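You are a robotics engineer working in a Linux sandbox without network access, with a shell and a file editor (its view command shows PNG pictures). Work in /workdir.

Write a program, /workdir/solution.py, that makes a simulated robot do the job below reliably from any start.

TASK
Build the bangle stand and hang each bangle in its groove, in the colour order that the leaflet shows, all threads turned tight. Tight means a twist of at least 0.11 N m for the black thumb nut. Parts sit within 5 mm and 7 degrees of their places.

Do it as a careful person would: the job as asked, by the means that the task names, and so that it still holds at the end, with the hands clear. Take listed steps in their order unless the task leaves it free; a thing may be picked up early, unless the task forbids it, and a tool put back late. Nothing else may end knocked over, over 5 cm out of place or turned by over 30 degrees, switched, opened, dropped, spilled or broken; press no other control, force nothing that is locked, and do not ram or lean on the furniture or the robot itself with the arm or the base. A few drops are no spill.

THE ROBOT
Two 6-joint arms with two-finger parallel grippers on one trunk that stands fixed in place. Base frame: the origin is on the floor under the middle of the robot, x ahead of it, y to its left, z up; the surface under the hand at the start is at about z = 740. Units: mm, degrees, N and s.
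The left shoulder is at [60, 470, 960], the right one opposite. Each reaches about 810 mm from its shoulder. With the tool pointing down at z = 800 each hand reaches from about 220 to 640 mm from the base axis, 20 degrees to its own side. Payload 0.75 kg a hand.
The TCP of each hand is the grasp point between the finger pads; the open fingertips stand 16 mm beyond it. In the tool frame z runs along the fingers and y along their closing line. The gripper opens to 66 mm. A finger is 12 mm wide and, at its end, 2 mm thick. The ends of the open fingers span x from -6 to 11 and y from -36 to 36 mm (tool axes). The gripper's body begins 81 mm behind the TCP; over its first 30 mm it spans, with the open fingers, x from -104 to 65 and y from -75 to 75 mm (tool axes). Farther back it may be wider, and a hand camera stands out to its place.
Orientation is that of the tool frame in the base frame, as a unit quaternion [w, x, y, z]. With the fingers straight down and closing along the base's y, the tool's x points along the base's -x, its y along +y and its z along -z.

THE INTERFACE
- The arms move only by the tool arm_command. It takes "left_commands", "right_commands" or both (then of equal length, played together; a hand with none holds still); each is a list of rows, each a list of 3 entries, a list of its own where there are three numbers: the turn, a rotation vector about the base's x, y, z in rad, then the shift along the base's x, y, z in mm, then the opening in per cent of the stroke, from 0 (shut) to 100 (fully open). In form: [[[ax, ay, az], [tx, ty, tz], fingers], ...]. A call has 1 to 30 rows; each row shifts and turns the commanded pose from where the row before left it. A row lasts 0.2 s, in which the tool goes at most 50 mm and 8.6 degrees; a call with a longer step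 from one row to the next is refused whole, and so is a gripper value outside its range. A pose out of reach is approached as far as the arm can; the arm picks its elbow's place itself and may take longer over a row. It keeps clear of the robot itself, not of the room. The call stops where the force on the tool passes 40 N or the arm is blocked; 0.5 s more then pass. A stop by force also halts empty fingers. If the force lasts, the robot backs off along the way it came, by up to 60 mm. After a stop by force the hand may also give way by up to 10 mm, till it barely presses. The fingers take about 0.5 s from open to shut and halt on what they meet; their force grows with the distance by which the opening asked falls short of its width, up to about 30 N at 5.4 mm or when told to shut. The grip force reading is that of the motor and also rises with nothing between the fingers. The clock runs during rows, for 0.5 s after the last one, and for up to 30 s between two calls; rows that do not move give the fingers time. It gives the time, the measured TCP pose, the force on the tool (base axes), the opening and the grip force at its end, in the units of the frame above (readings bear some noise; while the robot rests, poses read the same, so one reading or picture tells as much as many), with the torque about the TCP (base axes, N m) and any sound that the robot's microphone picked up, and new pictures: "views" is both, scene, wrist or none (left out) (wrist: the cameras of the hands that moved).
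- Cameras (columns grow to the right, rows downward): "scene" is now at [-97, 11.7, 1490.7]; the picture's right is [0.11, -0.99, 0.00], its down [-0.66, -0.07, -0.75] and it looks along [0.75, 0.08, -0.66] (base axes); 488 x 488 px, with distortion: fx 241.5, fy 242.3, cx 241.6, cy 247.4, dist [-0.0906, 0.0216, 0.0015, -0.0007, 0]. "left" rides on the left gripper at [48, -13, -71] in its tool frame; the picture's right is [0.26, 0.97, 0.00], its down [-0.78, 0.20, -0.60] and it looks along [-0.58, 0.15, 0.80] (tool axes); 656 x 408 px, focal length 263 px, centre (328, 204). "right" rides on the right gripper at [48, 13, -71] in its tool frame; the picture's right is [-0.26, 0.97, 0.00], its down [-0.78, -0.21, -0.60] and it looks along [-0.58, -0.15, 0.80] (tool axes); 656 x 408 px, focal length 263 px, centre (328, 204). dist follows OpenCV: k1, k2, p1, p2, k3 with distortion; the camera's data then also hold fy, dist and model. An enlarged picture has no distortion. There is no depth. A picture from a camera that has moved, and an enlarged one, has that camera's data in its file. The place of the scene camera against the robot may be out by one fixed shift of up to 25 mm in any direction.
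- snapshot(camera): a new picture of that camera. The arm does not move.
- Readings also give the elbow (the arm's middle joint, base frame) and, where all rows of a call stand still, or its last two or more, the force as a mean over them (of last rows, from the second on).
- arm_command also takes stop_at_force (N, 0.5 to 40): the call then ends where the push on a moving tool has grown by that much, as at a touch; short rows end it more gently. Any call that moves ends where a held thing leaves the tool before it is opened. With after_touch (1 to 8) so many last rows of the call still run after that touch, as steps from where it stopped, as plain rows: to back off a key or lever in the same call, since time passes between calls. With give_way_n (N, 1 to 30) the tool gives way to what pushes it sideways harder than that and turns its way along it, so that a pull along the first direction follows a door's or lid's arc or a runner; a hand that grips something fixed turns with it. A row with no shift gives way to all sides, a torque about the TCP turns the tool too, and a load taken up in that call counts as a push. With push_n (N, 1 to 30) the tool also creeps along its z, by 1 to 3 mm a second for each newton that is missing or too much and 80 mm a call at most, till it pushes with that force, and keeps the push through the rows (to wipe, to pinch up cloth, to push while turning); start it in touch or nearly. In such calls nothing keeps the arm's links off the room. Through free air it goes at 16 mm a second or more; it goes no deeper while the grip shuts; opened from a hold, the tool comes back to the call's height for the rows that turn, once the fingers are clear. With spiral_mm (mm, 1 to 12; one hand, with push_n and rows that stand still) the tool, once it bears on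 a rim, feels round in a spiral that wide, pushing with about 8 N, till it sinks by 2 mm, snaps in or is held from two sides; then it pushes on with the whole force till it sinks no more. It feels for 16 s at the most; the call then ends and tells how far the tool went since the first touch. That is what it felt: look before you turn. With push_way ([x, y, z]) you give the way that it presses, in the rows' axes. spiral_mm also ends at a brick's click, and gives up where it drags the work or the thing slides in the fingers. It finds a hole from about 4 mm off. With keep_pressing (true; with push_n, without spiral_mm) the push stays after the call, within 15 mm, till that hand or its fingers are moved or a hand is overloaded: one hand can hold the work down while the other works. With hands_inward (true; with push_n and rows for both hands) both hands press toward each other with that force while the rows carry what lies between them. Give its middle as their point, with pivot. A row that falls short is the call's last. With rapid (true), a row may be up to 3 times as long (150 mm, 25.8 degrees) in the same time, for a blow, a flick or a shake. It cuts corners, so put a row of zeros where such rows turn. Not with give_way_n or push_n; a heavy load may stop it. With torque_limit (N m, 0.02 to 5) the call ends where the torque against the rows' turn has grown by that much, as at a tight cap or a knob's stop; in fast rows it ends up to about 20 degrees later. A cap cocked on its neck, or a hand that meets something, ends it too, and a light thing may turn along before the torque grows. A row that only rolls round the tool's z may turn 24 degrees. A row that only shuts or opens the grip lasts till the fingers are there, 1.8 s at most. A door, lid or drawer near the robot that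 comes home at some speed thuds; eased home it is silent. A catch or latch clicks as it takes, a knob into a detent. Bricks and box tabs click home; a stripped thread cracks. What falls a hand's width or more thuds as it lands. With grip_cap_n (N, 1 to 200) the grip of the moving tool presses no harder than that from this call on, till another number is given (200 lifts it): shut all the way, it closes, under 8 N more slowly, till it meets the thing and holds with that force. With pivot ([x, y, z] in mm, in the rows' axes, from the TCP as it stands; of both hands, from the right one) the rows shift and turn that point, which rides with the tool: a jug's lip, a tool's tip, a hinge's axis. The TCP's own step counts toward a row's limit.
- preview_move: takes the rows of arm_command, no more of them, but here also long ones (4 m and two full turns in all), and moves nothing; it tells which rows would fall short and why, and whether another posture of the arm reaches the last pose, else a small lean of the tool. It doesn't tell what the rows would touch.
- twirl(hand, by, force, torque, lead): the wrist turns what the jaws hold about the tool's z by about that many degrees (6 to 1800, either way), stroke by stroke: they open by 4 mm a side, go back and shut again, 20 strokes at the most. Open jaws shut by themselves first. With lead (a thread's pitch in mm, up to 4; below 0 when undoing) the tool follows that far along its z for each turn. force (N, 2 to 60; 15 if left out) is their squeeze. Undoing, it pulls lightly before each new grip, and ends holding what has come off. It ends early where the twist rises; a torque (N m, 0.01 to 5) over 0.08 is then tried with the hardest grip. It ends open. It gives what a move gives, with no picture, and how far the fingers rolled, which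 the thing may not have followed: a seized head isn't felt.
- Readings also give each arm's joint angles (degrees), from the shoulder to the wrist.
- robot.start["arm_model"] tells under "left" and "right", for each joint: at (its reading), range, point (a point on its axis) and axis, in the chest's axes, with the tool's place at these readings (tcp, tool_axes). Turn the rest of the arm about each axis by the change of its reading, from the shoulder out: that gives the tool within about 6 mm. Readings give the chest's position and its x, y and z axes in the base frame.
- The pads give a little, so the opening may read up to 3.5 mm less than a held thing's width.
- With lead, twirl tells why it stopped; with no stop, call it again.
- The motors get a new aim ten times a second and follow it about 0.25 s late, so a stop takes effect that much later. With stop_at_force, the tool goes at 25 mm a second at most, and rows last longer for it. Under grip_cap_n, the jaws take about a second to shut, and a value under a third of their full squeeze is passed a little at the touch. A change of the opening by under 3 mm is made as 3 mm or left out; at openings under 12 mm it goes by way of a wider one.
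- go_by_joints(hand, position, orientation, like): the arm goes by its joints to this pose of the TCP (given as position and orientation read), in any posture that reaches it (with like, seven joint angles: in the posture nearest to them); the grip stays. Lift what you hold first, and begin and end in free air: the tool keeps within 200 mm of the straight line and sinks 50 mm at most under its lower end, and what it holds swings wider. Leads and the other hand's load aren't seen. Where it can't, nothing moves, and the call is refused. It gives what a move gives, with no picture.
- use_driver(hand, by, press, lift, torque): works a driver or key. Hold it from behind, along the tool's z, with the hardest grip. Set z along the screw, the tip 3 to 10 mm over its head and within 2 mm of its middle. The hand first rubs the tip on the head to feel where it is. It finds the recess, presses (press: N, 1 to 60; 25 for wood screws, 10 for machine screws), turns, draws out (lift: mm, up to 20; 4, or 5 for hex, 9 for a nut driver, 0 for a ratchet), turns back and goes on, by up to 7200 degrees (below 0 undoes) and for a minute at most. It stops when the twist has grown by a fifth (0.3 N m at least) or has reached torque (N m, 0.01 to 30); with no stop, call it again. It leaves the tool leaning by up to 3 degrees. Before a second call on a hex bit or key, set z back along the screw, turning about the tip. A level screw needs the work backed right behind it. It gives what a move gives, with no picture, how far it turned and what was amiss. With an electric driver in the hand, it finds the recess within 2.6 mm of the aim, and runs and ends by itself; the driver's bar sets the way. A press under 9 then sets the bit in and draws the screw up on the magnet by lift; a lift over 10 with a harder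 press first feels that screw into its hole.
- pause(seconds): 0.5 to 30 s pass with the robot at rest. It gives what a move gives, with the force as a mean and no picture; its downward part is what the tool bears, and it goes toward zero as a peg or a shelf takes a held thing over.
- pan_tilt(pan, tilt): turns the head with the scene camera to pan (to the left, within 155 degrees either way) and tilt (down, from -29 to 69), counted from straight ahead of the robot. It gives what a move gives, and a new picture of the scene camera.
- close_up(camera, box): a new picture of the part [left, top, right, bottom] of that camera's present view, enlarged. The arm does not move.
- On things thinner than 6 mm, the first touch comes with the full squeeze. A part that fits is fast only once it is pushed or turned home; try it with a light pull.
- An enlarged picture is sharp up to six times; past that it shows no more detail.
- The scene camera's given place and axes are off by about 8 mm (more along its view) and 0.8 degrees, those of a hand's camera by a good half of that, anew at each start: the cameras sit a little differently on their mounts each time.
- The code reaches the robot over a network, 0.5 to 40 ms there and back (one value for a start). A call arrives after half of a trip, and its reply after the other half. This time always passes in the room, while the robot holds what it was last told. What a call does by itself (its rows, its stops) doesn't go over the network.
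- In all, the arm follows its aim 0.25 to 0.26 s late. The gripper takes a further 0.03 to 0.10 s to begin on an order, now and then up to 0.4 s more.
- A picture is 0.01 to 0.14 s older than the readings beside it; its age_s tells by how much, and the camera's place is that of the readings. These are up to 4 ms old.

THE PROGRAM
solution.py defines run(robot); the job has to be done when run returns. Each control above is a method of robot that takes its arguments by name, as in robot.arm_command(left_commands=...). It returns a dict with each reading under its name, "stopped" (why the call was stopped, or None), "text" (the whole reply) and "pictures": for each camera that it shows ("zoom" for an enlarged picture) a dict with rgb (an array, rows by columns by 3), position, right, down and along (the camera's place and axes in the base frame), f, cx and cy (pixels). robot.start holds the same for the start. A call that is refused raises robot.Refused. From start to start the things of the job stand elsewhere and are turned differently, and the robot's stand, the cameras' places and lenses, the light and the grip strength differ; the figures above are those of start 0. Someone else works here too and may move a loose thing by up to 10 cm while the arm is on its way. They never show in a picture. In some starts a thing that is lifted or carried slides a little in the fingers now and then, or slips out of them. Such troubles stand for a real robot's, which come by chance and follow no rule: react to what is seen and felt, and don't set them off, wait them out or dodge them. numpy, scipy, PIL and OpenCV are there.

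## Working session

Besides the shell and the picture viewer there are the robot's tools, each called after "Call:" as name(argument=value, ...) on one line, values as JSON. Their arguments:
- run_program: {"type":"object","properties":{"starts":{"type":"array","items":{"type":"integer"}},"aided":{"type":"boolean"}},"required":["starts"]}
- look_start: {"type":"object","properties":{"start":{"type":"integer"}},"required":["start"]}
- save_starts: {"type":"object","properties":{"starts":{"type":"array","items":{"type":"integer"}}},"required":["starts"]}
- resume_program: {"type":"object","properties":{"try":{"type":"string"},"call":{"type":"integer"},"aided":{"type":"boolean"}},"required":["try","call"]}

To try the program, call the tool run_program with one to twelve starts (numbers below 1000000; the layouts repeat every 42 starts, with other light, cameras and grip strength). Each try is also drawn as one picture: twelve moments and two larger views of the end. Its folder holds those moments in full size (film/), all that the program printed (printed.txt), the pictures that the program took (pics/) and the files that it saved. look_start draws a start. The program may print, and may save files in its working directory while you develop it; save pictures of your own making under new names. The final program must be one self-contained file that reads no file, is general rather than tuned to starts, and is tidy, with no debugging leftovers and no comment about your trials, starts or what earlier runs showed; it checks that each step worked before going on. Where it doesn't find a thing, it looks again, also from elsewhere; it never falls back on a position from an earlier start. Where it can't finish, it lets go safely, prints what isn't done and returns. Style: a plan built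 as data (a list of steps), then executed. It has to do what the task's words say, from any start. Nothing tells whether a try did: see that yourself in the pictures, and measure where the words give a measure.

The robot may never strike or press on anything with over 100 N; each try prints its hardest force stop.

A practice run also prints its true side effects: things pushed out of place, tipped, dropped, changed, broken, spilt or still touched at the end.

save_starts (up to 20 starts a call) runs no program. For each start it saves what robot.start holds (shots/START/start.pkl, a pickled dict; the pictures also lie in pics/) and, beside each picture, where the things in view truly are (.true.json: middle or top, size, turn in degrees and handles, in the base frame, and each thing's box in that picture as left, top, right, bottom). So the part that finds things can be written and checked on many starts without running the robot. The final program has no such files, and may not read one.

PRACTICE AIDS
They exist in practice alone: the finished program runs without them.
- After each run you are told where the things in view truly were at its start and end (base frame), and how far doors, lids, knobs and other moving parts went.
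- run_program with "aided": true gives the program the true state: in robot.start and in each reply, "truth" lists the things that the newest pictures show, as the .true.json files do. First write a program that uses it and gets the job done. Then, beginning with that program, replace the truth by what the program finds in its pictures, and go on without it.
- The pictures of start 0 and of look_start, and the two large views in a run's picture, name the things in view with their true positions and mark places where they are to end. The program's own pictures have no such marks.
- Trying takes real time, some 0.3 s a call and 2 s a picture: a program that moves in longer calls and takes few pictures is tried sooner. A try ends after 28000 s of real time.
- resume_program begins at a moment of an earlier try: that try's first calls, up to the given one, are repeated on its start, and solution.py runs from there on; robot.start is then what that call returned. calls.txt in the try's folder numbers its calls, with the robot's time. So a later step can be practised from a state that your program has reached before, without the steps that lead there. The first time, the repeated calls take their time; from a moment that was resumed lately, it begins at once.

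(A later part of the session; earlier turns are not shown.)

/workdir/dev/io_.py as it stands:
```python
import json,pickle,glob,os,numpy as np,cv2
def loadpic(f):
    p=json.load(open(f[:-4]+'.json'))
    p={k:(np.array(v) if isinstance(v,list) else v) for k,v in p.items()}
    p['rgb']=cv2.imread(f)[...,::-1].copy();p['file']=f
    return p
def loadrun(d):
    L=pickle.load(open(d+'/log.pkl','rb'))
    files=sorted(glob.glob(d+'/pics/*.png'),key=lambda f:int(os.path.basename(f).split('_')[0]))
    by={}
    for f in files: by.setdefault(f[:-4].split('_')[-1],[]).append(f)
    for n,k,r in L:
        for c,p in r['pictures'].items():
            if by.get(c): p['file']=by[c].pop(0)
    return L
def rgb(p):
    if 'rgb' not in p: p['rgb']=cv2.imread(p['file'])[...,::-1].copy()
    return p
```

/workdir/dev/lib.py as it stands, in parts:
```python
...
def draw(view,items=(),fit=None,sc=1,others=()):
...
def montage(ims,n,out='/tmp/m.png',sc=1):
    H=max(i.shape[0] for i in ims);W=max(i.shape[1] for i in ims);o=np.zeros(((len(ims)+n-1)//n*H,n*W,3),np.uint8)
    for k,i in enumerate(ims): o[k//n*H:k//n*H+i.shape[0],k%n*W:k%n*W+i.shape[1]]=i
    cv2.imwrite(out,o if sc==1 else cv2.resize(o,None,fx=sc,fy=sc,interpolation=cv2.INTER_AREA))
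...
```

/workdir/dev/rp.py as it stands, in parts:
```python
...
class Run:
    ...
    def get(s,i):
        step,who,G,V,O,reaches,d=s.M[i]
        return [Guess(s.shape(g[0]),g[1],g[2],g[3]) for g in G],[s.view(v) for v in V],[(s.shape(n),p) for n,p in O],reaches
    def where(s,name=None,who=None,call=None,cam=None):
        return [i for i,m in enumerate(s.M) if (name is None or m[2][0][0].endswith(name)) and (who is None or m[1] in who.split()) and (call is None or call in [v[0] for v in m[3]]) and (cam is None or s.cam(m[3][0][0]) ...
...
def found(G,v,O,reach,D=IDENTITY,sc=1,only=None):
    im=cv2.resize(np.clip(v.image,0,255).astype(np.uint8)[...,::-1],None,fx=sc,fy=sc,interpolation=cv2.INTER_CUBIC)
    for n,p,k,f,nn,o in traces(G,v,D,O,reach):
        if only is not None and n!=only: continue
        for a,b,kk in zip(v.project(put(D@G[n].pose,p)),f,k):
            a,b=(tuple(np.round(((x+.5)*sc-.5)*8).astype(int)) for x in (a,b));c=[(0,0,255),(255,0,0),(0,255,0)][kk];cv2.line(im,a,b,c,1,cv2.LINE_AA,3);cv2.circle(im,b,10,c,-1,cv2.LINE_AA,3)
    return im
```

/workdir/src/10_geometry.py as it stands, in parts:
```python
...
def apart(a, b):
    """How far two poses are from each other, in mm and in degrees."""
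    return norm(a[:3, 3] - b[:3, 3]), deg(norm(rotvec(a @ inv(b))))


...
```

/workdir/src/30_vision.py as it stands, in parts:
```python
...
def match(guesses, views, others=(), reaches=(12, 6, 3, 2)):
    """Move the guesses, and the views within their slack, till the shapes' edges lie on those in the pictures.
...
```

```bash
cd /workdir; cat src/70_skills.py
```

```text
# ------------------------------------------------------------ getting ready

def clear_view(bench):
    for arm in bench.arms:
        arm.follow(paced(arm, [arm.q, arm.joints_for(PARK[arm.hand])])).go()


def level_head(bench):
    """Find the foot, and correct the head's height and tilt so that the foot lies level on the table."""
    seen = bench.search_foot(spread([1, 1, 4], 20)).pose
    upright = turn_about(bench.head.pose[:3, 3], np.cross(seen[:3, 2], EZ))
    correction = shift(z=FOOT_TOP - (upright @ seen)[2, 3]) @ upright
    bench.head.pose, seen = correction @ bench.head.pose, correction @ seen
    bench.foot.pose, bench.foot.place = level(seen[:3, 3], yaw_of(seen[:3, 0])), "foot"


def find_tray(bench, overview, side):
    """A tray's pose, from its dark floor and then its wooden rim, and a view of it."""
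    _, rough = find_rectangle(overview, is_darker, TRAY_HALF, 200, 25, shift(470, 300 * side, TRAY_FLOOR),
                              (150, 110), 4.0, range(-24, 25, 6))
    view = bench.look(bench.head, square(rough[:3, 3], 150, 60), 20)
    _, pose = find_rectangle(view, is_wood, TRAY_HALF, 6, 6, level(rough[:3, 3]), 60, 2.0, range(-24, 25, 2))
    score, pose = find_rectangle(view, is_wood, TRAY_HALF, 5, 5, pose, 6, 1.5, np.arange(-1.5, 2, 0.5))
    if score < 0.1:
        raise Trouble("a tray is not in sight")
    return pose


def find_leaflet(overview, tray):
    """The leaflet stands behind a tray: its lower edge is a dark line, and its print is busy."""
    _, pose = find_line(overview, shift(tray[0, 3] + 240, tray[1, 3] + 40, TABLE), (110, 150), range(-12, 26), dark_line)
    colour, valid = overview.plan(pose @ turned(y=-75) @ shift(x=140), (110, 400), 4.0)
    busy = (np.abs(np.diff(colour.mean(-1), axis=1)).clip(0, 8) * valid[:, 1:]).mean(1)
    return pose @ shift(y=4 * np.convolve(busy, np.ones(100), "same").argmax() - 400)


def fill_slots(bench, parts, slots):
    """Tell which of these parts stands in which slot of a holder."""
    view = bench.look(bench.head, np.vstack([put(slot, part.shape.corners) for slot in slots for part in parts]), 15)
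    scores = np.array([likeness(view, part.shape, slots, bench.things()) for part in parts])
    for row, column in zip(*linear_sum_assignment(-scores)):
        parts[row].pose = slots[column]
    for part in parts:
        guess = Guess(part.shape, part.pose, spread(2, [2, 2, 1])).fit([view], bench.things(part), (6, 3, 2))
        part.pose = guess.pose if guess.share > 0.2 else None


def survey(bench):
    overview = bench.look(bench.head, WORK_AREA, 0)
    left, right = (find_tray(bench, overview, side) for side in (1, -1))
    _, bench.edge = find_line(overview, shift((left + right)[0, 3] / 2 - 220, 0, TABLE), (80, 300), range(-4, 5), brightening)
    bench.fixtures = [(TRAY, left), (POST_HOLDER, left), (TRAY, right), (RACK, right), (SIGN_HOLDER, right),
                      (LEAFLET, find_leaflet(overview, right))]
    trays = {"post": left, "roll": left, "bangle": right, "nut": right, "sign": right}
    bench.parts = [bench.foot] + [Part(place.part, trays[place.part.split()[-1]][:3, 3]) for place in PLACES.values()]
    for family, slots in (("post", POST_SLOTS), ("bangle", RACK_SLOTS), ("sign", SIGN_SLOTS)):
        fill_slots(bench, [part for part in bench.parts if part.name.endswith(family)],
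                   [trays[family] @ slot for slot in slots])
    for part in bench.parts:
        if part.pose is None:
            bench.find(part, bench.head, part.seen, 230)


def calibration_poses(bench, arm):
    """Poses in which a hand's camera sees the foot, with the joints as different as may be."""
    space, toward = bench.space(arm), yaw_of(bench.foot.pose[:3, 3] - arm.shoulder)
    for swing, tilt, height in ((0, 0, 1010), (-65, 12, 960), (-50, -22, 930), (0, 30, 900),
                                (55, -20, 960), (70, 20, 990), (20, -10, 900), (-25, 35, 1000),
                                (30, 35, 950), (-35, 25, 880), (10, 20, 1060)):
        pose = tool_pose([0, 0, height], toward + swing, tilt)
        eye, sight = put(pose, arm.mount[:3, 3]), pose[:3, :3] @ unit([-0.33, 0, 1])
        pose[:2, 3] = (bench.foot.pose[:3, 3] - eye - sight * (FOOT_TOP - eye[2]) / sight[2])[:2]
        for nearer in range(0, 200, 10):
            option = shift(*-nearer * heading(toward)) @ pose
            q = arm.joints_for(option)
            if within_range(q, 8) and min(space.gap(*body) for body in moving_bodies(arm, q)) >= ROOMY:
                yield option
                break


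def calibrate(bench, hand):
    """Learn where an arm and its camera truly are, from views of its fingers and of the foot."""
    arm = next(arm for arm in bench.arms if arm.hand == hand)
    for number, pose in enumerate(islice(calibration_poses(bench, arm), 7)):
        bench.travel(arm, pose, 40.0)
        if number == 0:
            arm.sight_fingers()
        bench.locate_foot()
        arm.sight(FOOT, bench.foot.pose, bench.things(bench.foot))
    bench.park(arm)
    if sum(q is not None for q, *_ in arm.sights) < 4:
        raise Trouble(f"the {hand} camera does not see the foot")


def reach_in(arm, tool, grasp, force=FULL_GRIP):
    """Close in on a grasp from the standoff, and shut the jaws on it."""
    for back, step in ((13, 15), (0, 5)):
        pose = tool @ shift(z=-back)
        arm.line(pose, step).go().settle(pose, within=1.3, turn_within=1.5, tries=3)
    width = arm.grip(force)
    if not -min(2.5, 0.7 * grasp.width) < width - grasp.width < (3 if grasp.lean is IDENTITY else 7):
        let_go(arm, grasp.opening)
        raise Trouble(f"the {arm.hand} hand closed to {width:.0f} mm instead of {grasp.width:.0f}")


def let_go(arm, opening, back=STANDOFF):
    """Take all strain off, open the jaws and draw back."""
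    arm.load = None
    arm.relax().jaws(opening).go(free=False)
    poses = [arm.pose @ shift(z=-share * back) for share in (1, 0.7, 0.4)]
    arm.line(next((pose for pose in poses if within_range(arm.joints_for(pose))), arm.pose), 10).go()


def slide_foot(bench, arm, grasp, path):
    """Pull the foot along a path. It trails the soft arm, so each pull is reckoned from where it has got to."""
    bench.park(bench.other(arm))
    arm.opening = grasp.opening
    bench.travel(arm, bench.foot.pose @ grasp.pose @ shift(z=-STANDOFF))
    planned = bench.foot.pose
    bench.locate_foot()
    guess = Guess(FOOT, bench.foot.pose, spread(1, 3)).fit([arm.look()], bench.things(bench.foot))
    if guess.share < 0.4 or apart(planned, bench.foot.pose)[0] > 8:
        raise Trouble("the foot is no longer where it was")
    reach_in(arm, guess.pose @ grasp.pose, grasp)
    hold, lead = inv(bench.foot.pose) @ arm.pose, bench.foot.pose
    for goal in path[1:-1:2] + 5 * path[-1:]:
        before, lead, grip = lead, goal @ inv(bench.foot.pose) @ lead, inv(arm.pose) @ bench.foot.pose
        count = int(max(np.divide(apart(before, lead), (10, 5)))) + 1
        joints = [arm.joints_for(blend(before, lead, (i + 1) / count) @ hold) for i in range(count)]
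        if not all(within_range(q) for q in joints) or not near(lead, goal, 50, 25):
            break
        trailing = arm.follow(joints).go(free=False).pose @ grip
        bench.locate_foot(level(np.r_[trailing[:2, 3], FOOT_TOP], yaw_of(trailing[:3, 0])))
        if near(bench.foot.pose, path[-1], 4, 2):
            break
    let_go(arm, grasp.opening)


def bring_foot(bench):
    """Slide and turn the foot to where both arms can work over it."""
    for part in bench.parts:
        if part.pose is None:
            bench.seek(part)
    for done in range(6):
        bench.locate_foot()
        floor = FootMap(bench)
        for arm, grasp, region, goal in floor.strokes(0.7 * done ** 2):
            tool = bench.foot.pose @ grasp.pose
            if tightness(Space(bench.things(bench.foot)), arm, [tool, tool @ shift(z=-STANDOFF)], grasp.opening) < np.inf:
                slide_foot(bench, arm, grasp, floor.path(region, goal))
                break
        else:
            return


# ---------------------------------------------------------------- assembly

def pick_visit(bench, arm, part, pose):
    way = part.kind.lift * EZ if part.kind.gates or not part.place else 8 * EZ
    return Visit(Space(bench.things(part)), arm, pose, way, part.kind.symmetries, part.kind.grasps, taking=True)


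def place_visit(bench, arm, part, name, grasps):
    end, start = put(target := bench.target(name), way_in(name))
    return Visit(Space(bench.things(part)), arm, frame(target[:3, :3], end), start - end,
                 part.kind.symmetries, grasps, tilt=0 if part.kind.gates else 30)


def direct_choice(bench, part, pose, name):
    """The best way to take a part at a pose and bring it to a place without letting go."""
    return min((choose(pick_visit(bench, arm, part, pose), place_visit(bench, arm, part, name, part.kind.grasps))
                for arm in bench.arms), key=first)


def stepping_stones(bench, name):
    """Free places of the same sort, where a part can be taken anew by either hand."""
    return [other for other, place in PLACES.items()
            if other != name and other.endswith(name.split()[-1]) and KINDS[place.part].gates
            and bench.mounted(place.parent) and not bench.mounted(other)]


def best_move(bench, part, name):
    """The cost of bringing a part to its place, and the grasp and the place to begin with."""
    choice = direct_choice(bench, part, part.pose, name)
    moves = [(choice.cost, part, choice, name)]
    for stone in stepping_stones(bench, name) if choice.cost > 8 else ():
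        choice = direct_choice(bench, part, part.pose, stone)
        if choice.arm:
            onward = direct_choice(bench, part, bench.target(stone) @ shift(z=part.kind.stop), name)
            moves.append((choice.cost + onward.cost + 2, part, choice, stone))
    return min(moves, key=first)


def free_rests(bench, part):
    """Poses in which a part can be put down with room around it, those nearest to the stand first."""
    space, trays = Space(bench.things(part)), [pose[1, 3] for shape, pose in bench.fixtures if shape is TRAY]
    spots = [np.array([bench.edge[0, 3] + x, y, 0])
             for x in range(45, 330, 40) for y in np.arange(min(trays) - 170, max(trays) + 100, 40)]
    spots = [spot + bench.ground(spot) * EZ for spot in spots if bench.ground(spot) < FOOT_TOP and spot[1] > WALL_Y + 90]
    spots.sort(key=lambda spot: norm((spot - bench.foot.pose[:3, 3])[:2] * [2, 1]))
    for (rest, yaws), spot in product(part.kind.rests, spots):
        steady = np.ptp(put(rest, part.shape.corners)[:, 2]) < 40
        for yaw in range(0, int(yaws[-1]) + 1, 60) if steady else ():
            pose = level(spot, yaw) @ shift(*-put(rest, part.shape.middle)[:2]) @ rest
            corners = put(pose, part.shape.corners)
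            if (corners[:, 0].min() > bench.edge[0, 3] + 15 and space.gap(part.shape, shift(z=14) @ pose) > 13
                    and all(bench.ground(corner) == spot[2] for corner in corners[::5])):
                yield pose


def take(bench, part, choice):
    arm, grasp = choice.arm, choice.grasp
    bench.watch(bench.other(arm))
    planned = part.pose @ choice.symmetries[0]
    part.pose, arm.opening = planned, grasp.opening
    bench.travel(arm, planned @ grasp.pose @ grasp.lean @ shift(z=-STANDOFF))
    seen = bench.sight_part(arm, part)
    if not near(seen, planned, 14, 20):
        part.pose = seen
        raise Trouble(f"the {part.name} lies otherwise than it seemed")
    tool, lift = seen @ grasp.pose @ grasp.lean, part.kind.lift if part.kind.gates or not part.place else 8
    reach_in(arm, tool, grasp, FULL_GRIP if grasp.lean is IDENTITY else 8)
    arm.load, arm.held, arm.grasp, part.place = part, inv(grasp.pose), grasp, None
    arm.line(shift(z=lift) @ tool, 10).go(free=False)
    if arm.squeeze != FULL_GRIP:
        arm.grip()


def put_down(bench, arm, pose=None):
    """Set the held part down: at a pose, or wherever there is room."""
    part, grasp = arm.load, arm.grasp._replace(pose=inv(arm.held))
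    for pose in free_rests(bench, part) if pose is None else [pose]:
        choice = choose(Visit(bench.space(arm), arm, shift(z=1) @ pose, 30 * EZ, part.kind.symmetries, [grasp]), effort=60)
        if choice.arm:
            tool = pose @ choice.symmetries[0] @ grasp.pose
            bench.travel(arm, shift(z=30) @ tool)
            arm.line(shift(z=6) @ tool, 8).go().settle(shift(z=6) @ tool, within=2, turn_within=2, tries=2)
            arm.push(tool, -2 * EZ, tool[:3, 3])
            part.pose = pose
            return let_go(arm, grasp.opening)
    raise Trouble(f"there is no room to put the {part.name} down")


def detour(bench, parts, name):
    """Put a part down in a pose from which it can go to its place; failing that, in another way than it lies."""
    options = []
    for part in parts:
        picks = [pick for arm in bench.arms if choose(pick := pick_visit(bench, arm, part, part.pose)).arm]
        goals = [place_visit(bench, arm, part, goal, part.kind.grasps)
                 for goal in [name] + stepping_stones(bench, name) for arm in bench.arms]
        for pose in free_rests(bench, part) if picks else ():
            rests = [Visit(pick.space, pick.arm, shift(z=1) @ pose, 30 * EZ, pick.symmetries, pick.grasps) for pick in picks]
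            choice = min((choose(pick, rest, effort=100) for pick, rest in zip(picks, rests)), key=first)
            if choice.arm:
                again = {arm: pick_visit(bench, arm, part, pose) for arm in bench.arms}
                onward = min(choose(again[goal.arm], goal, effort=150).cost for goal in goals)
                changed = apart(likest(part.kind, pose, part.pose), part.pose)[1] > 40
                options.append((choice.cost + min(onward, 50 if changed else 100), part, choice, pose))
                if onward < 7 or sum(option[0] < 50 for option in options) > 12:
                    break
    if not options:
        raise Trouble(f"the {parts[0].name} cannot be taken where it lies")
    _, part, choice, pose = min(options, key=first)
    take(bench, part, choice)
    put_down(bench, choice.arm, pose)


def fetch(bench, name):
    """Have a part for a place in a hand, and return that arm."""
    for _ in range(5):
        holder = next((arm for arm in bench.arms if arm.load), None)
        if holder:
            return holder
        finished = list(takewhile(name.__ne__, PLACES))
        parts = [part for part in bench.parts if part.name == PLACES[name].part and part.place not in finished]
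        for part in parts:
            if part.pose is None:
                bench.seek(part)
        parts = [part for part in parts if part.place == name] or [part for part in parts if part.pose is not None]
        if not parts:
            raise Trouble(f"the {PLACES[name].part} is nowhere to be seen")
        _, part, choice, goal = min((best_move(bench, part, name) for part in parts), key=first)
        if not choice.arm:
            detour(bench, parts, name)
            continue
        take(bench, part, choice)
        if goal != name:
            seat(bench, choice.arm, goal)
    raise Trouble(f"there is no way to bring the {PLACES[name].part} to its place")


class Fitting:
    """A held part on its way into a place. Points are given in the place's frame, for the part's origin."""

    def __init__(self, bench, arm, name):
        self.bench, self.arm, self.name, self.kind = bench, arm, name, arm.load.kind
        self.end, self.start = way_in(name)
        self.symmetry = inv(likest(self.kind, arm.pose @ arm.held, bench.target(name))) @ arm.pose @ arm.held

    def tool(self, point):
        return self.bench.target(self.name) @ shift(*point) @ self.symmetry @ inv(self.arm.held)

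    def where(self):
        return put(inv(self.bench.target(self.name)), (self.arm.pose @ self.arm.held)[:3, 3])

    def measure(self):
        self.bench.measure_load(self.arm, self.name)

    def settle(self, point, **options):
        tip = point + EZ * self.kind.shape.corners[:, 2].min() * bool(self.kind.gates)
        return self.arm.settle(self.tool(point), put(self.bench.target(self.name), tip), **options)

    def under_way(self):
        """Whether the part is between the start of its way and the end, or on its roll."""
        way, here = self.start - self.end, self.where() - self.end
        along = here @ unit(way)
        upright = apart(self.symmetry, inv(self.bench.target(self.name)) @ self.arm.pose @ self.arm.held)[1] < 10
        return upright and -25 < along < norm(way) - 10 and norm(here - along * unit(way)) < 15

    def approach(self):
        """Bring the part to the start of its way in, and see how it sits in the hand there."""
        if self.under_way():
            return self.measure()
        for _ in range(3):
            self.bench.locate_foot()
            grasp = self.arm.grasp._replace(pose=inv(self.arm.held))
            choice = choose(place_visit(self.bench, self.arm, self.arm.load, self.name, [grasp]))
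            if not choice.arm:
                put_down(self.bench, self.arm)
                raise Trouble("the part cannot be brought to its place as it is held")
            self.symmetry = choice.symmetries[0]
            planned = self.tool(self.start)
            self.bench.travel(self.arm, planned)
            self.bench.locate_foot()
            self.measure()
            if near(self.tool(self.start), planned, 12, 7):
                return

    def enter(self, gate):
        """Line the part up just over a gate and ease it in; if it lands on the rim, try a little to the side."""
        for offset in [0 * EX] * 2 + [0.9 * heading(yaw) for yaw in (0, 180, 90, 270)]:
            self.arm.line(self.tool((gate + 4) * EZ), 6).go()
            self.settle((gate + 3) * EZ, within=1.2, weights=(1, 1, 0.6), tries=3)
            self.measure()
            self.settle(offset + (gate + 1.5) * EZ, within=0.5, turn_within=1.0, weights=(1, 1, 0.35))
            self.settle(offset + (gate - 5) * EZ, within=0.6, turn_within=1.5, weights=(1, 1, 0.4), tries=4, free=False)
            if self.where()[2] < gate - 3:
                return
        raise Trouble(f"the {self.arm.load.name} does not go in")

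    def insert(self):
        for gate in self.kind.gates:
            if self.where()[2] > gate - 4:
                self.enter(gate)
        for force, rock in ((4, 0 * EX), (9, 1.5 * EX), (9, -1.5 * EX), (12, 1.5 * EY), (12, -1.5 * EY)):
            tip = self.bench.target(self.name)[:3, 3]
            self.arm.line(self.tool(self.end), 4).go(free=False)
            self.arm.push(turn_about(tip, rad(rock)) @ self.tool(self.end), -force * EZ, tip)
            self.measure()
            if self.where()[2] < self.end[2] + 2:
                return
            if self.where()[2] > self.kind.gates[-1] - 2:
                break
        raise Trouble(f"the {self.arm.load.name} does not go home")

    def thread(self):
        """Pass a bangle over its roll, clear of it, and lower it into the groove."""
        if not self.under_way():
            self.arm.line(self.tool(self.start), 10).go()
            self.settle(self.start, within=2.0, turn_within=2.5, tries=3)
        self.arm.line(self.tool(self.end), 10).go()
        self.measure()
        self.settle(self.end - 3 * EZ, within=1.5, turn_within=1.5, tries=3)
        self.settle(5.5 * EZ, within=1.2, turn_within=1.5, tries=3, free=False)


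def mount(bench, name):
    seat(bench, fetch(bench, name), name)


def seat(bench, arm, name):
    """Put the held part in a place, let go, and see that it sits there."""
    part, fitting = arm.load, Fitting(bench, arm, name)
    bench.watch(bench.other(arm))
    fitting.approach()
    fitting.insert() if part.kind.gates else fitting.thread()
    part.pose, part.place = bench.target(name) @ shift(z=part.kind.stop), name
    let_go(arm, arm.grasp.opening)
    bench.inspect(arm, name)
    distance, angle = bench.misfit(name, part.kind.stop)
    if distance > 3.5 or angle > (10 if part.kind.stop else 5.5):
        raise Trouble(f"the {name} sits {distance:.1f} mm and {angle:.1f} degrees from its place")


NUT_OPENING, NUT_DEPTH = 35, 2.8


def turning_range(bench, nut):
    """The arm, the slant and the range of yaws with which a nut is best turned."""
    space, options = Space(bench.things(nut)), [(np.inf,)]
    for tilt, arm in product(sorted(range(-24, 25, 6), key=abs), bench.arms):
        if (tilt / 9) ** 2 > min(options, key=first)[0]:
            break
        yaws = yaw_of(nut.pose[:3, 3] - arm.shoulder) + np.arange(150, -151, -15)
        tools = np.array([[pinch(nut.pose[:3, 3], yaw, tilt, NUT_DEPTH) @ shift(z=z) for z in (6, -24)] for yaw in yaws])
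        costs = reach_cost(arm, tools[:, 0, :3, 3] - (HAND + 6) * tools[:, 0, :3, 2])
        costs = np.array([cost if cost == np.inf else cost + tightness(space, arm, pair @ shift(z=-3), NUT_OPENING)
                          for cost, pair in zip(costs, tools)])
        runs, count = ndimage.label(costs < np.inf)
        for run in range(1, count + 1):
            if (runs == run).sum() > 3:
                span = np.ptp(yaws[runs == run])
                options.append((400 / span + (tilt / 9) ** 2 + 0.3 * costs[runs == run].mean(), arm, tilt, yaws[runs == run]))
    if len(options) == 1:
        raise Trouble("no arm can turn the nut")
    _, arm, tilt, yaws = min(options, key=first)
    return arm, tilt, np.linspace(yaws[0], yaws[-1], int(np.ptp(yaws) / 19) + 2)


def tighten(bench, name):
    """Run a nut down stroke by stroke, till the fingers slip on it under their hardest grip."""
    if not bench.mounted(name):
        mount(bench, name)
    nut = bench.mounted(name)
    arm, tilt, yaws = turning_range(bench, nut)
    bench.watch(bench.other(arm))
    arm.opening, stroke = NUT_OPENING, np.ptp(yaws) / 360
    bench.travel(arm, pinch(nut.pose[:3, 3], yaws[0], tilt, NUT_DEPTH) @ shift(z=-24))
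    twists, turns, looked, tight = [], 0.0, -np.inf, 0
    while True:
        if turns - looked > 2 or tight >= 2:
            drift, looked = bench.inspect(arm, name), turns
            left = put(inv(bench.target(name)), nut.pose[:3, 3])[2]
            if left < 1.8 and (tight >= 2 or turns > THREAD + 3.5):
                return let_go(arm, NUT_OPENING, 30)
            if tight >= 4 or turns > 2 * THREAD + 2 or bench.misfit(name)[0] > THREAD + 4:
                let_go(arm, NUT_OPENING, 30)
                raise Trouble(f"the {name} does not run down")
            # The post wobbles in its hole, so the hand aims at the middle of that play.
            seat = put(drift, np.r_[put(bench.foot.pose, on_foot(name)[:3, 3])[:2], bench.target(name)[2, 3]])

        def tool(yaw):
            height = np.clip(left - (turns - looked) - (yaws[0] - yaw) / 360, 0, THREAD)
            return pinch(seat + height * EZ, yaw, tilt, NUT_DEPTH)

        if apart(arm.pose, tool(yaws[0]))[0] > 8:
            arm.line(tool(yaws[0]), 6).go()
        arm.settle(tool(yaws[0]), within=1.5, turn_within=2.0, tries=3)
        joints = [arm.joints_for(tool(yaw)) for yaw in yaws]
        if not all(within_range(q) for q in joints):
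            raise Trouble(f"the {name} is out of reach")
        arm.jaws(0).follow(joints[1:], rapid=True).go(free=False, rapid=True)
        if arm.width > 15:
            tight = tight + 1 if arm.moment[2] > min(np.median(twists or [1]), 0.075) + 0.09 else 0
            twists.append(arm.moment[2])
            turns += stroke
        else:
            looked, turns = -np.inf, turns + 0.2
        arm.relax().jaws(NUT_OPENING).follow(joints[-2::-1], rapid=True).go(rapid=True)


def review(bench):
    """Look over the bangles once more, and hang anew any that has left its groove."""
    for name, place in PLACES.items():
        if not KINDS[place.part].gates:
            if bench.mounted(name):
                for arm in bench.arms:
                    bench.watch(arm)
                bench.inspect(bench.arm_near(bench.target(name)[:3, 3]), name)
            if not bench.mounted(name) or max(np.divide(bench.misfit(name), (4.5, 6.5))) > 1:
                mount(bench, name)


def rest_hands(bench):
    for arm in bench.arms:
        if arm.load:
            put_down(bench, arm)
    bench.park(*bench.arms)


def recover(bench):
    """After trouble: note what has been dropped, and take empty hands away from whatever they are at."""
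    for arm in bench.arms:
        arm.cancel()
        if arm.load and not arm.holds():
            arm.load.lose((arm.pose @ arm.held)[:3, 3])
            arm.load = None
        if not arm.load and bench.fixtures and bench.space(arm).gap(*arm.bodies()[0]) < 8:
            let_go(arm, max(arm.opening, arm.width + 12))
```

```bash
cd /workdir/dev; cat t_r.py; cat trial.py; cat rp.py; cat /tmp/pp.sh
```

```text
from rp import *
R=Run('029_start93');ims=[]
for call in(317,371):
    i=[i for i in R.where(call=call) if len(R.M[i][3])==3][0];G,V,O,re=R.get(i);D=match(G,V,O,re);print([(round(g.share,2),g.count) for g in G])
    for v,d in zip(V,D):
        print(v.cam,[(n,len(p),o) for n,p,k,f,nn,o in traces(G,v,d,O,3)])
    for v,d in zip(V[::2],D[::2]):
        v.image0=v.image;im=found(G,v,O,4,d,1.3);im2=draw(v,[(g.shape,d@g.pose) for g in G],sc=1.3,others=[(s,d@p) for s,p in O])
        im=np.where((im2[...,2:]>200)&(im2[...,:1]<90)&(im2[...,1:2]<90),np.uint8([0,255,255]),im);im[cv2.resize(v.blind,im.shape[1::-1])>0]//=2;ims.append(im)
montage(ims,2,'/tmp/m.jpg')
"dev: runs the plan with logging"
import sys,os,time,pickle,traceback;sys.path.insert(0,'/workdir/dev')
os.environ['OMP_NUM_THREADS']=os.environ['OPENBLAS_NUM_THREADS']='1'
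import lib
from lib import *
from rec import Rec
cv2.setNumThreads(1)
S={'rb':None,'n':0,'step':'','matches':[]}
def say(*a): print(f"  {S['rb'].calls():4d}",*a,flush=True)
def r1(v): return np.round(np.asarray(v,float),1).tolist()
def name_of(shape): return next((n for n,k in KINDS.items() if k.shape is shape),None) or next((n for n in('TRAY','POST_HOLDER','RACK','SIGN_HOLDER','LEAFLET') if getattr(lib,n) is shape),'?')
def wrapm(cls,name):
    def deco(f):
        old=getattr(cls,name);setattr(cls,name,lambda *a,**k:f(old,*a,**k))
    return deco
@wrapm(View,'__init__')
def _(old,self,p,pose,white): old(self,p,pose,white);self.call=S['rb'].calls();self.meta=({k:p[k] for k in('f','cx','cy')},white)
@wrapm(lib,'match')
def _(old,guesses,views,others=(),reaches=(12,6,3,2)):
    d=old(guesses,views,others,reaches);S['last']=(guesses,views,others,d)
    S['matches'].append((S['step'],next(n for n in (sys._getframe(i).f_code.co_name for i in range(2,9)) if n not in('fit','<listcomp>','_','<lambda>','<genexpr>','best_fit')),[(name_of(g.shape),g.start,g.doubt,g.about,g.pose,g.share,g.count) for g in guesses],[(v.call,v.meta,v.pose,v.slack,np.packbits(v.blind[::4,::4])) for v in views],[(name_of(s),p) for s,p in others if name_of(s)!='?'],reaches,d))
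    return d
def overlay(tag):
    guesses,views,others,d=S['last'];ims=[]
    for v,m in zip(views,d):
        items=[(g.shape,m@g.pose) for g in guesses];ims.append(cv2.resize(draw(v,items,others=[(s,m@p) for s,p in others]),None,fx=408/v.size[1],fy=408/v.size[1],interpolation=cv2.INTER_AREA))
    cv2.imwrite(f"o{S['rb'].calls():04d}_{tag}.jpg",np.hstack(ims),[1,88])
@wrapm(Bench,'measure')
def _(old,self,arm,part,pose,name,doubt):
    g,d=old(self,arm,part,pose,name,doubt);G,_,_,D=S['last'];T=self.target(name);rel=inv(T)@likest(part.kind,g.pose,T)
    say('measure',[(round(float(x.share),2),int(x.count)) for x in G],'chg',r1(apart(g.pose,pose)),'at',r1(rel[:3,3]),r1(deg(rotvec(rel))),'drift',[r1(norm(put(m,g.about)-g.about)) for m in D],'par',r1(apart(G[1].pose,G[1].start)));overlay(name.replace(' ','_'));return g,d
@wrapm(Bench,'sight_part')
def _(old,self,arm,part):
    P=part.pose;seen=old(self,arm,part);G,V,O,D=S['last'];g=Guess(part.shape,seen,EXACT).fit(V,O,(2,))
    say('sight_part',r1(put(seen,part.shape.middle)-put(P,part.shape.middle)),r1(apart(seen,P)[1]),round(g.share,2),g.count);overlay('take');return seen
@wrapm(Bench,'find')
def _(old,self,part,cam,c,reach):
    r=old(self,part,cam,c,reach);say('find',part.name,r1(c),r and (r1(part.pose[:3,3]),r1(part.pose[2,:3])));return r
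@wrapm(Bench,'identify')
def _(old,self,part,view,spot,reach,starts=()):
    r=old(self,part,view,spot,reach,starts);say('  identify',part.name,r1(spot),round(r[0],2));return r
@wrapm(Bench,'locate_foot')
def _(old,self,expected=None):
    P=self.foot.pose;old(self,expected);g=S['last'][0][0]
    if self.foot.pose is not P or g.share<.6: say('foot',r1(self.foot.pose[:2,3]),r1(yaw_of(self.foot.pose[:3,0])),round(g.share,2),'vs expected',r1(apart(self.foot.pose,P if expected is None else expected)))
@wrapm(Arm,'sight')
def _(old,self,*a):
    P=self.pose;ok=old(self,*a);g=S['last'][0][0];res=[]
    for q,rd,m,i in self.sights:
        c,_=self.camera_slopes(q,rd);res.append(r1(apart(m,c)))
    say('sight',self.hand,ok,round(g.share,2),g.count,'chg',r1(apart(P,self.pose)),'res',res if len(res)>7 else res[-1:]);return ok
@wrapm(Arm,'settle')
def _(old,self,pose,point=None,**k):
    c=S['rb'].calls();local=np.zeros(3) if point is None else put(inv(pose),point);m0=twist(pose@inv(self.pose),put(self.pose,local))
    ok=old(self,pose,point,**k);m=twist(pose@inv(self.pose),put(self.pose,local))
    if S['rb'].calls()>c: say('settle',r1(-m0[3:]),'->',r1(-m[3:]),r1(deg(norm(m[:3]))),'n',S['rb'].calls()-c,'' if ok else 'NO')
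    return ok
@wrapm(Arm,'go')
def _(old,self,free=True,**o):
    r=old(self,free,**o)
    if o.get('rapid') and not free: say('stroke w',self.width,'Mz',self.moment[2],'off',r1((self.pose-self.links_at(S['end']) [-1])[:3,3]))
    return r
@wrapm(Arm,'follow')
def _(old,self,path,rapid=False): S['end']=path[-1];return old(self,path,rapid)
@wrapm(Arm,'grip')
def _(old,self,*a): w=old(self,*a);say('grip',w);return w
@wrapm(Bench,'travel')
def _(old,self,arm,pose,*a):
    t=time.process_time();old(self,arm,pose,*a);say('travel',arm.hand,r1(pose[:3,3]),'tilt',round(angle_between(pose[:3,2],-EZ)),'q',deg(arm.q).round().astype(int).tolist(),'off',r1((arm.pose-pose)[:3,3]))
@wrapm(lib,'slide_foot')
def _(old,bench,arm,grasp,path):
    say('slide',arm.hand,r1(grasp.pose[:3,3]),'to',r1(path[-1][:2,3]),r1(yaw_of(path[-1][:3,0])),len(path));old(bench,arm,grasp,path)
@wrapm(lib,'turning_range')
def _(old,bench,nut): r=old(bench,nut);say('turning',r[0].hand,r[1],r1(r[2][[0,-1]]));return r
def picture(b,tag):
    v=b.head.look(np.vstack([square(p[:3,3],140) for s,p in b.fixtures if s is TRAY]),0);cv2.imwrite(f'{tag}.jpg',draw(v,[t for t in b.things() if t[0] is not RACK],sc=2.5))
def trial(steps=None,mark=None,attempts=3,budget=4500):
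    def run(robot):
        rb=S['rb']=Rec(robot);t0=time.time();lib.ATTEMPTS=attempts
        b=rb.load(mark) if mark else Bench(rb)
        try:
            for i,st in enumerate(PLAN+[LAST_STEP]):
                if steps and not steps(i,st): continue
                S['step']=st.title;t=next(r['t'] for _,_,r in rb.log[::-1] if 't' in r);print(f'== {i} {st.title} (call {rb.calls()}, sim {t:.0f}, real {time.time()-t0:.0f}, cpu {time.process_time():.0f})',flush=True)
                ok=carry_out(b,st,robot.Refused)
                if st.action is survey and ok: picture(b,'survey')
                if not ok:
                    print('GAVE UP');S['bad']=S.get('bad',0)+1
                    if S['bad']>2 or not(i==6 or i>=13): break
                    with suppress(Trouble): recover(b);rest_hands(b)
                if time.time()-t0>budget: print('OUT OF TIME');break
                rb.mark(str(i),b)
        except Exception: traceback.print_exc(file=sys.stdout)
        finally: rb.save();pickle.dump(S['matches'],open('matches.pkl','wb'))
        print('real',round(time.time()-t0))
    return run
"dev: replay of the matches of a real run"
import sys,pickle;sys.path.insert(0,'/workdir/dev')
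import lib
from lib import *
from io_ import *
class Run:
    def __init__(s,name):
        s.dir='/workdir/runs/'+name;s.L=loadrun(s.dir);s.M=pickle.load(open(s.dir+'/matches.pkl','rb'))
        s.base=min([v[0] for m in s.M for v in m[3]] or [0]);s.base=0 if s.base<len(s.L) and s.base<10 else s.find_base()
    def find_base(s):
        import re
        return int(re.search(r'\(call (\d+)',open(s.dir+'/printed.txt').read()).group(1))
    def pic(s,call):
        return rgb(dict(next(iter(s.L[call-s.base][2]['pictures'].values()))))
    def cam(s,call): return s.L[call-s.base][1]['camera']
    def view(s,v):
        call,(meta,white),pose,slack,blind=v;V=View(s.pic(call),pose,white);V.slack=slack;V.call=call;V.cam=s.cam(call)
        h,w=V.blind[::4,::4].shape;V.blind=cv2.resize(np.unpackbits(blind)[:h*w].reshape(h,w),tuple(V.size),interpolation=cv2.INTER_NEAREST);return V
    def shape(s,n): return KINDS[n].shape if n in KINDS else getattr(lib,n)
    def get(s,i):
        step,who,G,V,O,reaches,d=s.M[i]
        return [Guess(s.shape(g[0]),g[1],g[2],g[3]) for g in G],[s.view(v) for v in V],[(s.shape(n),p) for n,p in O],reaches
    def where(s,name=None,who=None,call=None,cam=None):
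        return [i for i,m in enumerate(s.M) if (name is None or m[2][0][0].endswith(name)) and (who is None or m[1] in who.split()) and (call is None or call in [v[0] for v in m[3]]) and (cam is None or s.cam(m[3][0][0]) in cam)]
    def truth(s,call,name):
        for n,k,r in s.L[call-s.base::-1]:
            t=r.get('truth');t=t.get('things',t) if isinstance(t,dict) else t
            f=[x for x in t or [] if name in x['name']]
            if f: return f
    def mark(s,i):
        from rec import Rec
        class R: start={};Refused=Exception
        rb=Rec(R());return rb.load(s.dir.split('runs/')[1]+f'/mark_{i}.pkl')
def show(G,V,O,D=None,H=408):
    return np.hstack([cv2.resize(draw(v,[(g.shape,m@g.pose) for g in G],others=[(s,m@p) for s,p in O]),None,fx=H/v.size[1],fy=H/v.size[1],interpolation=cv2.INTER_AREA) for v,m in zip(V,D or [IDENTITY]*len(V))])
def found(G,v,O,reach,D=IDENTITY,sc=1,only=None):
    im=cv2.resize(np.clip(v.image,0,255).astype(np.uint8)[...,::-1],None,fx=sc,fy=sc,interpolation=cv2.INTER_CUBIC)
    for n,p,k,f,nn,o in traces(G,v,D,O,reach):
        if only is not None and n!=only: continue
        for a,b,kk in zip(v.project(put(D@G[n].pose,p)),f,k):
            a,b=(tuple(np.round(((x+.5)*sc-.5)*8).astype(int)) for x in (a,b));c=[(0,0,255),(255,0,0),(0,255,0)][kk];cv2.line(im,a,b,c,1,cv2.LINE_AA,3);cv2.circle(im,b,10,c,-1,cv2.LINE_AA,3)
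    return im
#!/bin/bash
# pp run from to
sed -n "/^== $2 /,/^== $3 /p" /workdir/runs/$1/printed.txt | sed -e 's/ res \[\[.*\], \[\([^]]*\)\]\]$/ res..[\1]/' -e 's/, /,/g' -e 's/^ *//' | cut -c1-170 | awk '/ identify /{printf "%s ", $NF; next}{print}'
```

```bash
cd /workdir/dev; python t_r.py
```

```text
[(np.float64(0.91), np.int64(273)), (np.float64(0.86), np.int64(107))]
left [(0, 44, (np.int64(23), 58)), (0, 55, (np.int64(59), 59))]
scene [(0, 22, (np.int64(22), 22))]
right [(0, 51, (np.int64(28), 54)), (0, 113, (np.int64(112), 137)), (1, 109, (np.int64(0), 121)), (1, 3, (np.int64(3), 3))]
[(np.float64(0.88), np.int64(165)), (np.float64(0.92), np.int64(26))]
left [(0, 29, (np.int64(0), 52)), (0, 48, (np.int64(59), 59)), (1, 23, (np.int64(24), 24))]
scene [(0, 36, (np.int64(36), 36))]
right [(0, 4, (np.int64(0), 24)), (0, 61, (np.int64(66), 66)), (1, 4, (np.int64(0), 6))]
```

View /tmp/m.jpg

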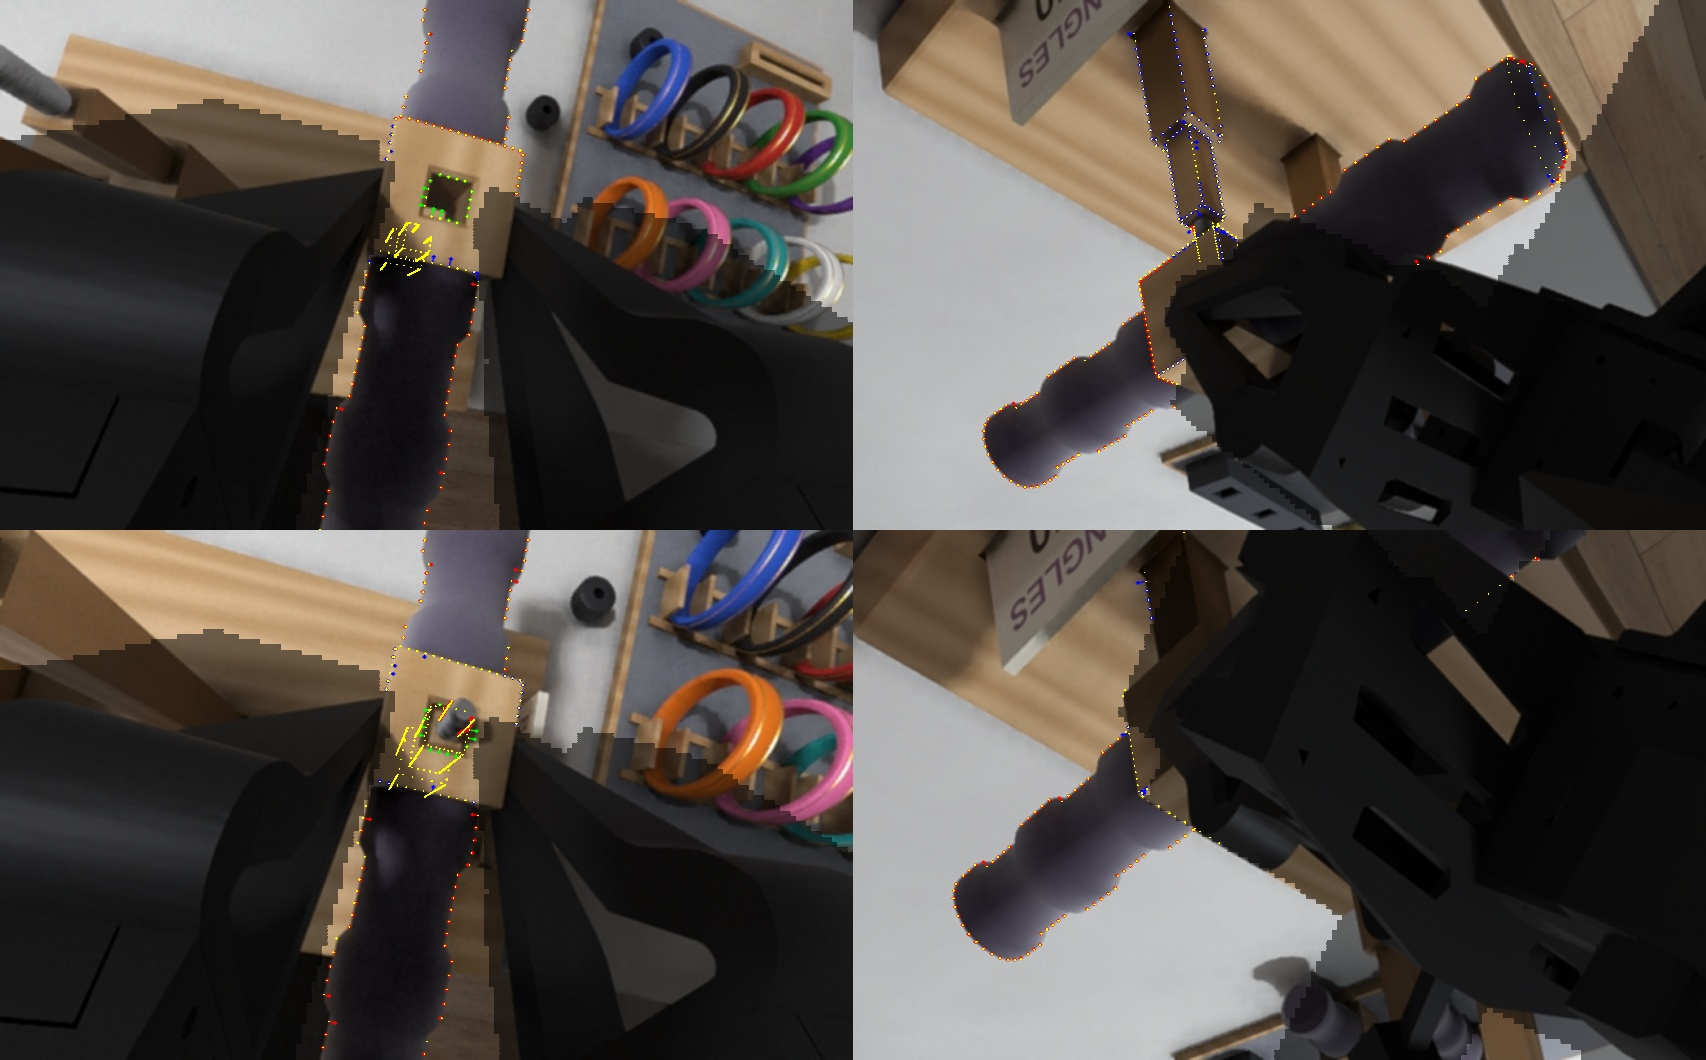

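```bash
cd /workdir/dev; /tmp/pp.sh 029_start88 7 8 | head -20; cat > t_r3.py <<'E'
from rp import *
ims=[]
for run in ('029_start88','029_start93','029_start126','029_start90'):
    R=Run(run)
    for i in R.where(name='post'):
        m=R.M[i]
        if len(m[2])==1 and m[5]==(16,12,6,3,2):
            G,V,O,re=R.get(i);D=match(G,V,O,re);g=G[0];print(run,V[0].call,m[2][0][0],round(g.share,2),g.count,np.round(apart(g.pose,g.start),1))
            im=found(G,V[0],O,4,D[0],1);im2=draw(V[0],[(g.shape,g.start)],others=O)
            im=np.where((im2[...,2:]>200)&(im2[...,:1]<90)&(im2[...,1:2]<90),np.uint8([0,255,255]),im);ims.append(im)
montage(ims[:9],3,'/tmp/m.jpg')
E
python t_r3.py
```

```text
== 7 put the short post in its place (call 149,sim 118,real 269,cpu 17)
150 travel right [281.3,-202.4,1021.4] tilt 44 q [44,-20,129,29,31,-44] off [0.7,0.8,0.5]
151 foot [376.0,18.3] 89.1 1.0 vs expected [1.3,0.0]
152 sight right True 0.99 215 chg [0.8,0.2] res..[0.7,0.1]
153 travel left [557.3,243.2,850.2] tilt 20 q [28,49,55,-16,84,-69] off [2.3,1.3,3.4]
0.88 Trying to put the short post in its place: the short post is no longer where it was
155 travel left [290.0,440.0,1060.0] tilt 0 q [1,-24,114,3,91,6] off [0.6,0.5,-2.9]
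156 travel right [290.0,-430.0,1060.0] tilt 0 q [15,-21,112,0,89,11] off [-0.6,0.2,-2.4]
0.63 1.27 160 find short post [562.6,264.0,801.0] ([566.6,265.8,746.9],[-0.0,0.0,1.0])
161 travel right [240.9,-181.3,1021.3] tilt 44 q [61,-22,131,-8,27,8] off [1.1,0.3,1.4]
163 sight right True 1.0 225 chg [0.2,0.0] res..[0.4,0.1]
164 travel left [560.8,244.3,846.5] tilt 20 q [28,49,55,-17,83,-68] off [0.7,-0.6,2.8]
1.02 165 sight_part [-5.6,-2.1,0.8] 13.6 0.52 40
168 settle [-0.5,0.7,-2.3] -> [-0.4,0.5,-0.1] 0.3 n 2 
170 settle [0.8,-1.1,1.9] -> [0.7,-0.4,-0.1] 0.5 n 1 
171 grip 16.0
Trying to put the short post in its place: the left arm was stopped: stopped in row 13 (left hand): the held thing left the tool; the commanded pose is now the measured o
175 travel left [290.0,440.0,1060.0] tilt 0 q [2,-24,111,3,93,7] off [3.0,-3.0,14.8]
176 travel right [290.0,-430.0,1060.0] tilt 0 q [15,-21,111,1,90,12] off [-0.6,0.6,-1.8]
177 foot [375.9,17.3] 89.4 0.87 vs expected [0.9,0.3]
029_start88 154 short post 0.41 38 [3.2 0.7]
029_start88 165 short post 0.2 23 [2.3 3. ]
029_start88 196 short post 0.27 27 [5.5 1.8]
029_start93 184 short post 0.67 83 [2.  2.8]
029_start93 223 middling post 0.74 110 [3.  2.7]
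029_start93 256 tall post 0.77 134 [2.4 1.2]
029_start126 231 short post 0.46 43 [3.7 2.7]
029_start126 273 middling post 0.72 122 [2.5 1. ]
029_start126 314 tall post 0.86 153 [0.9 0.7]
029_start90 208 short post 0.68 85 [2.4 2.3]
029_start90 229 short post 0.69 73 [2.6 1.1]
```

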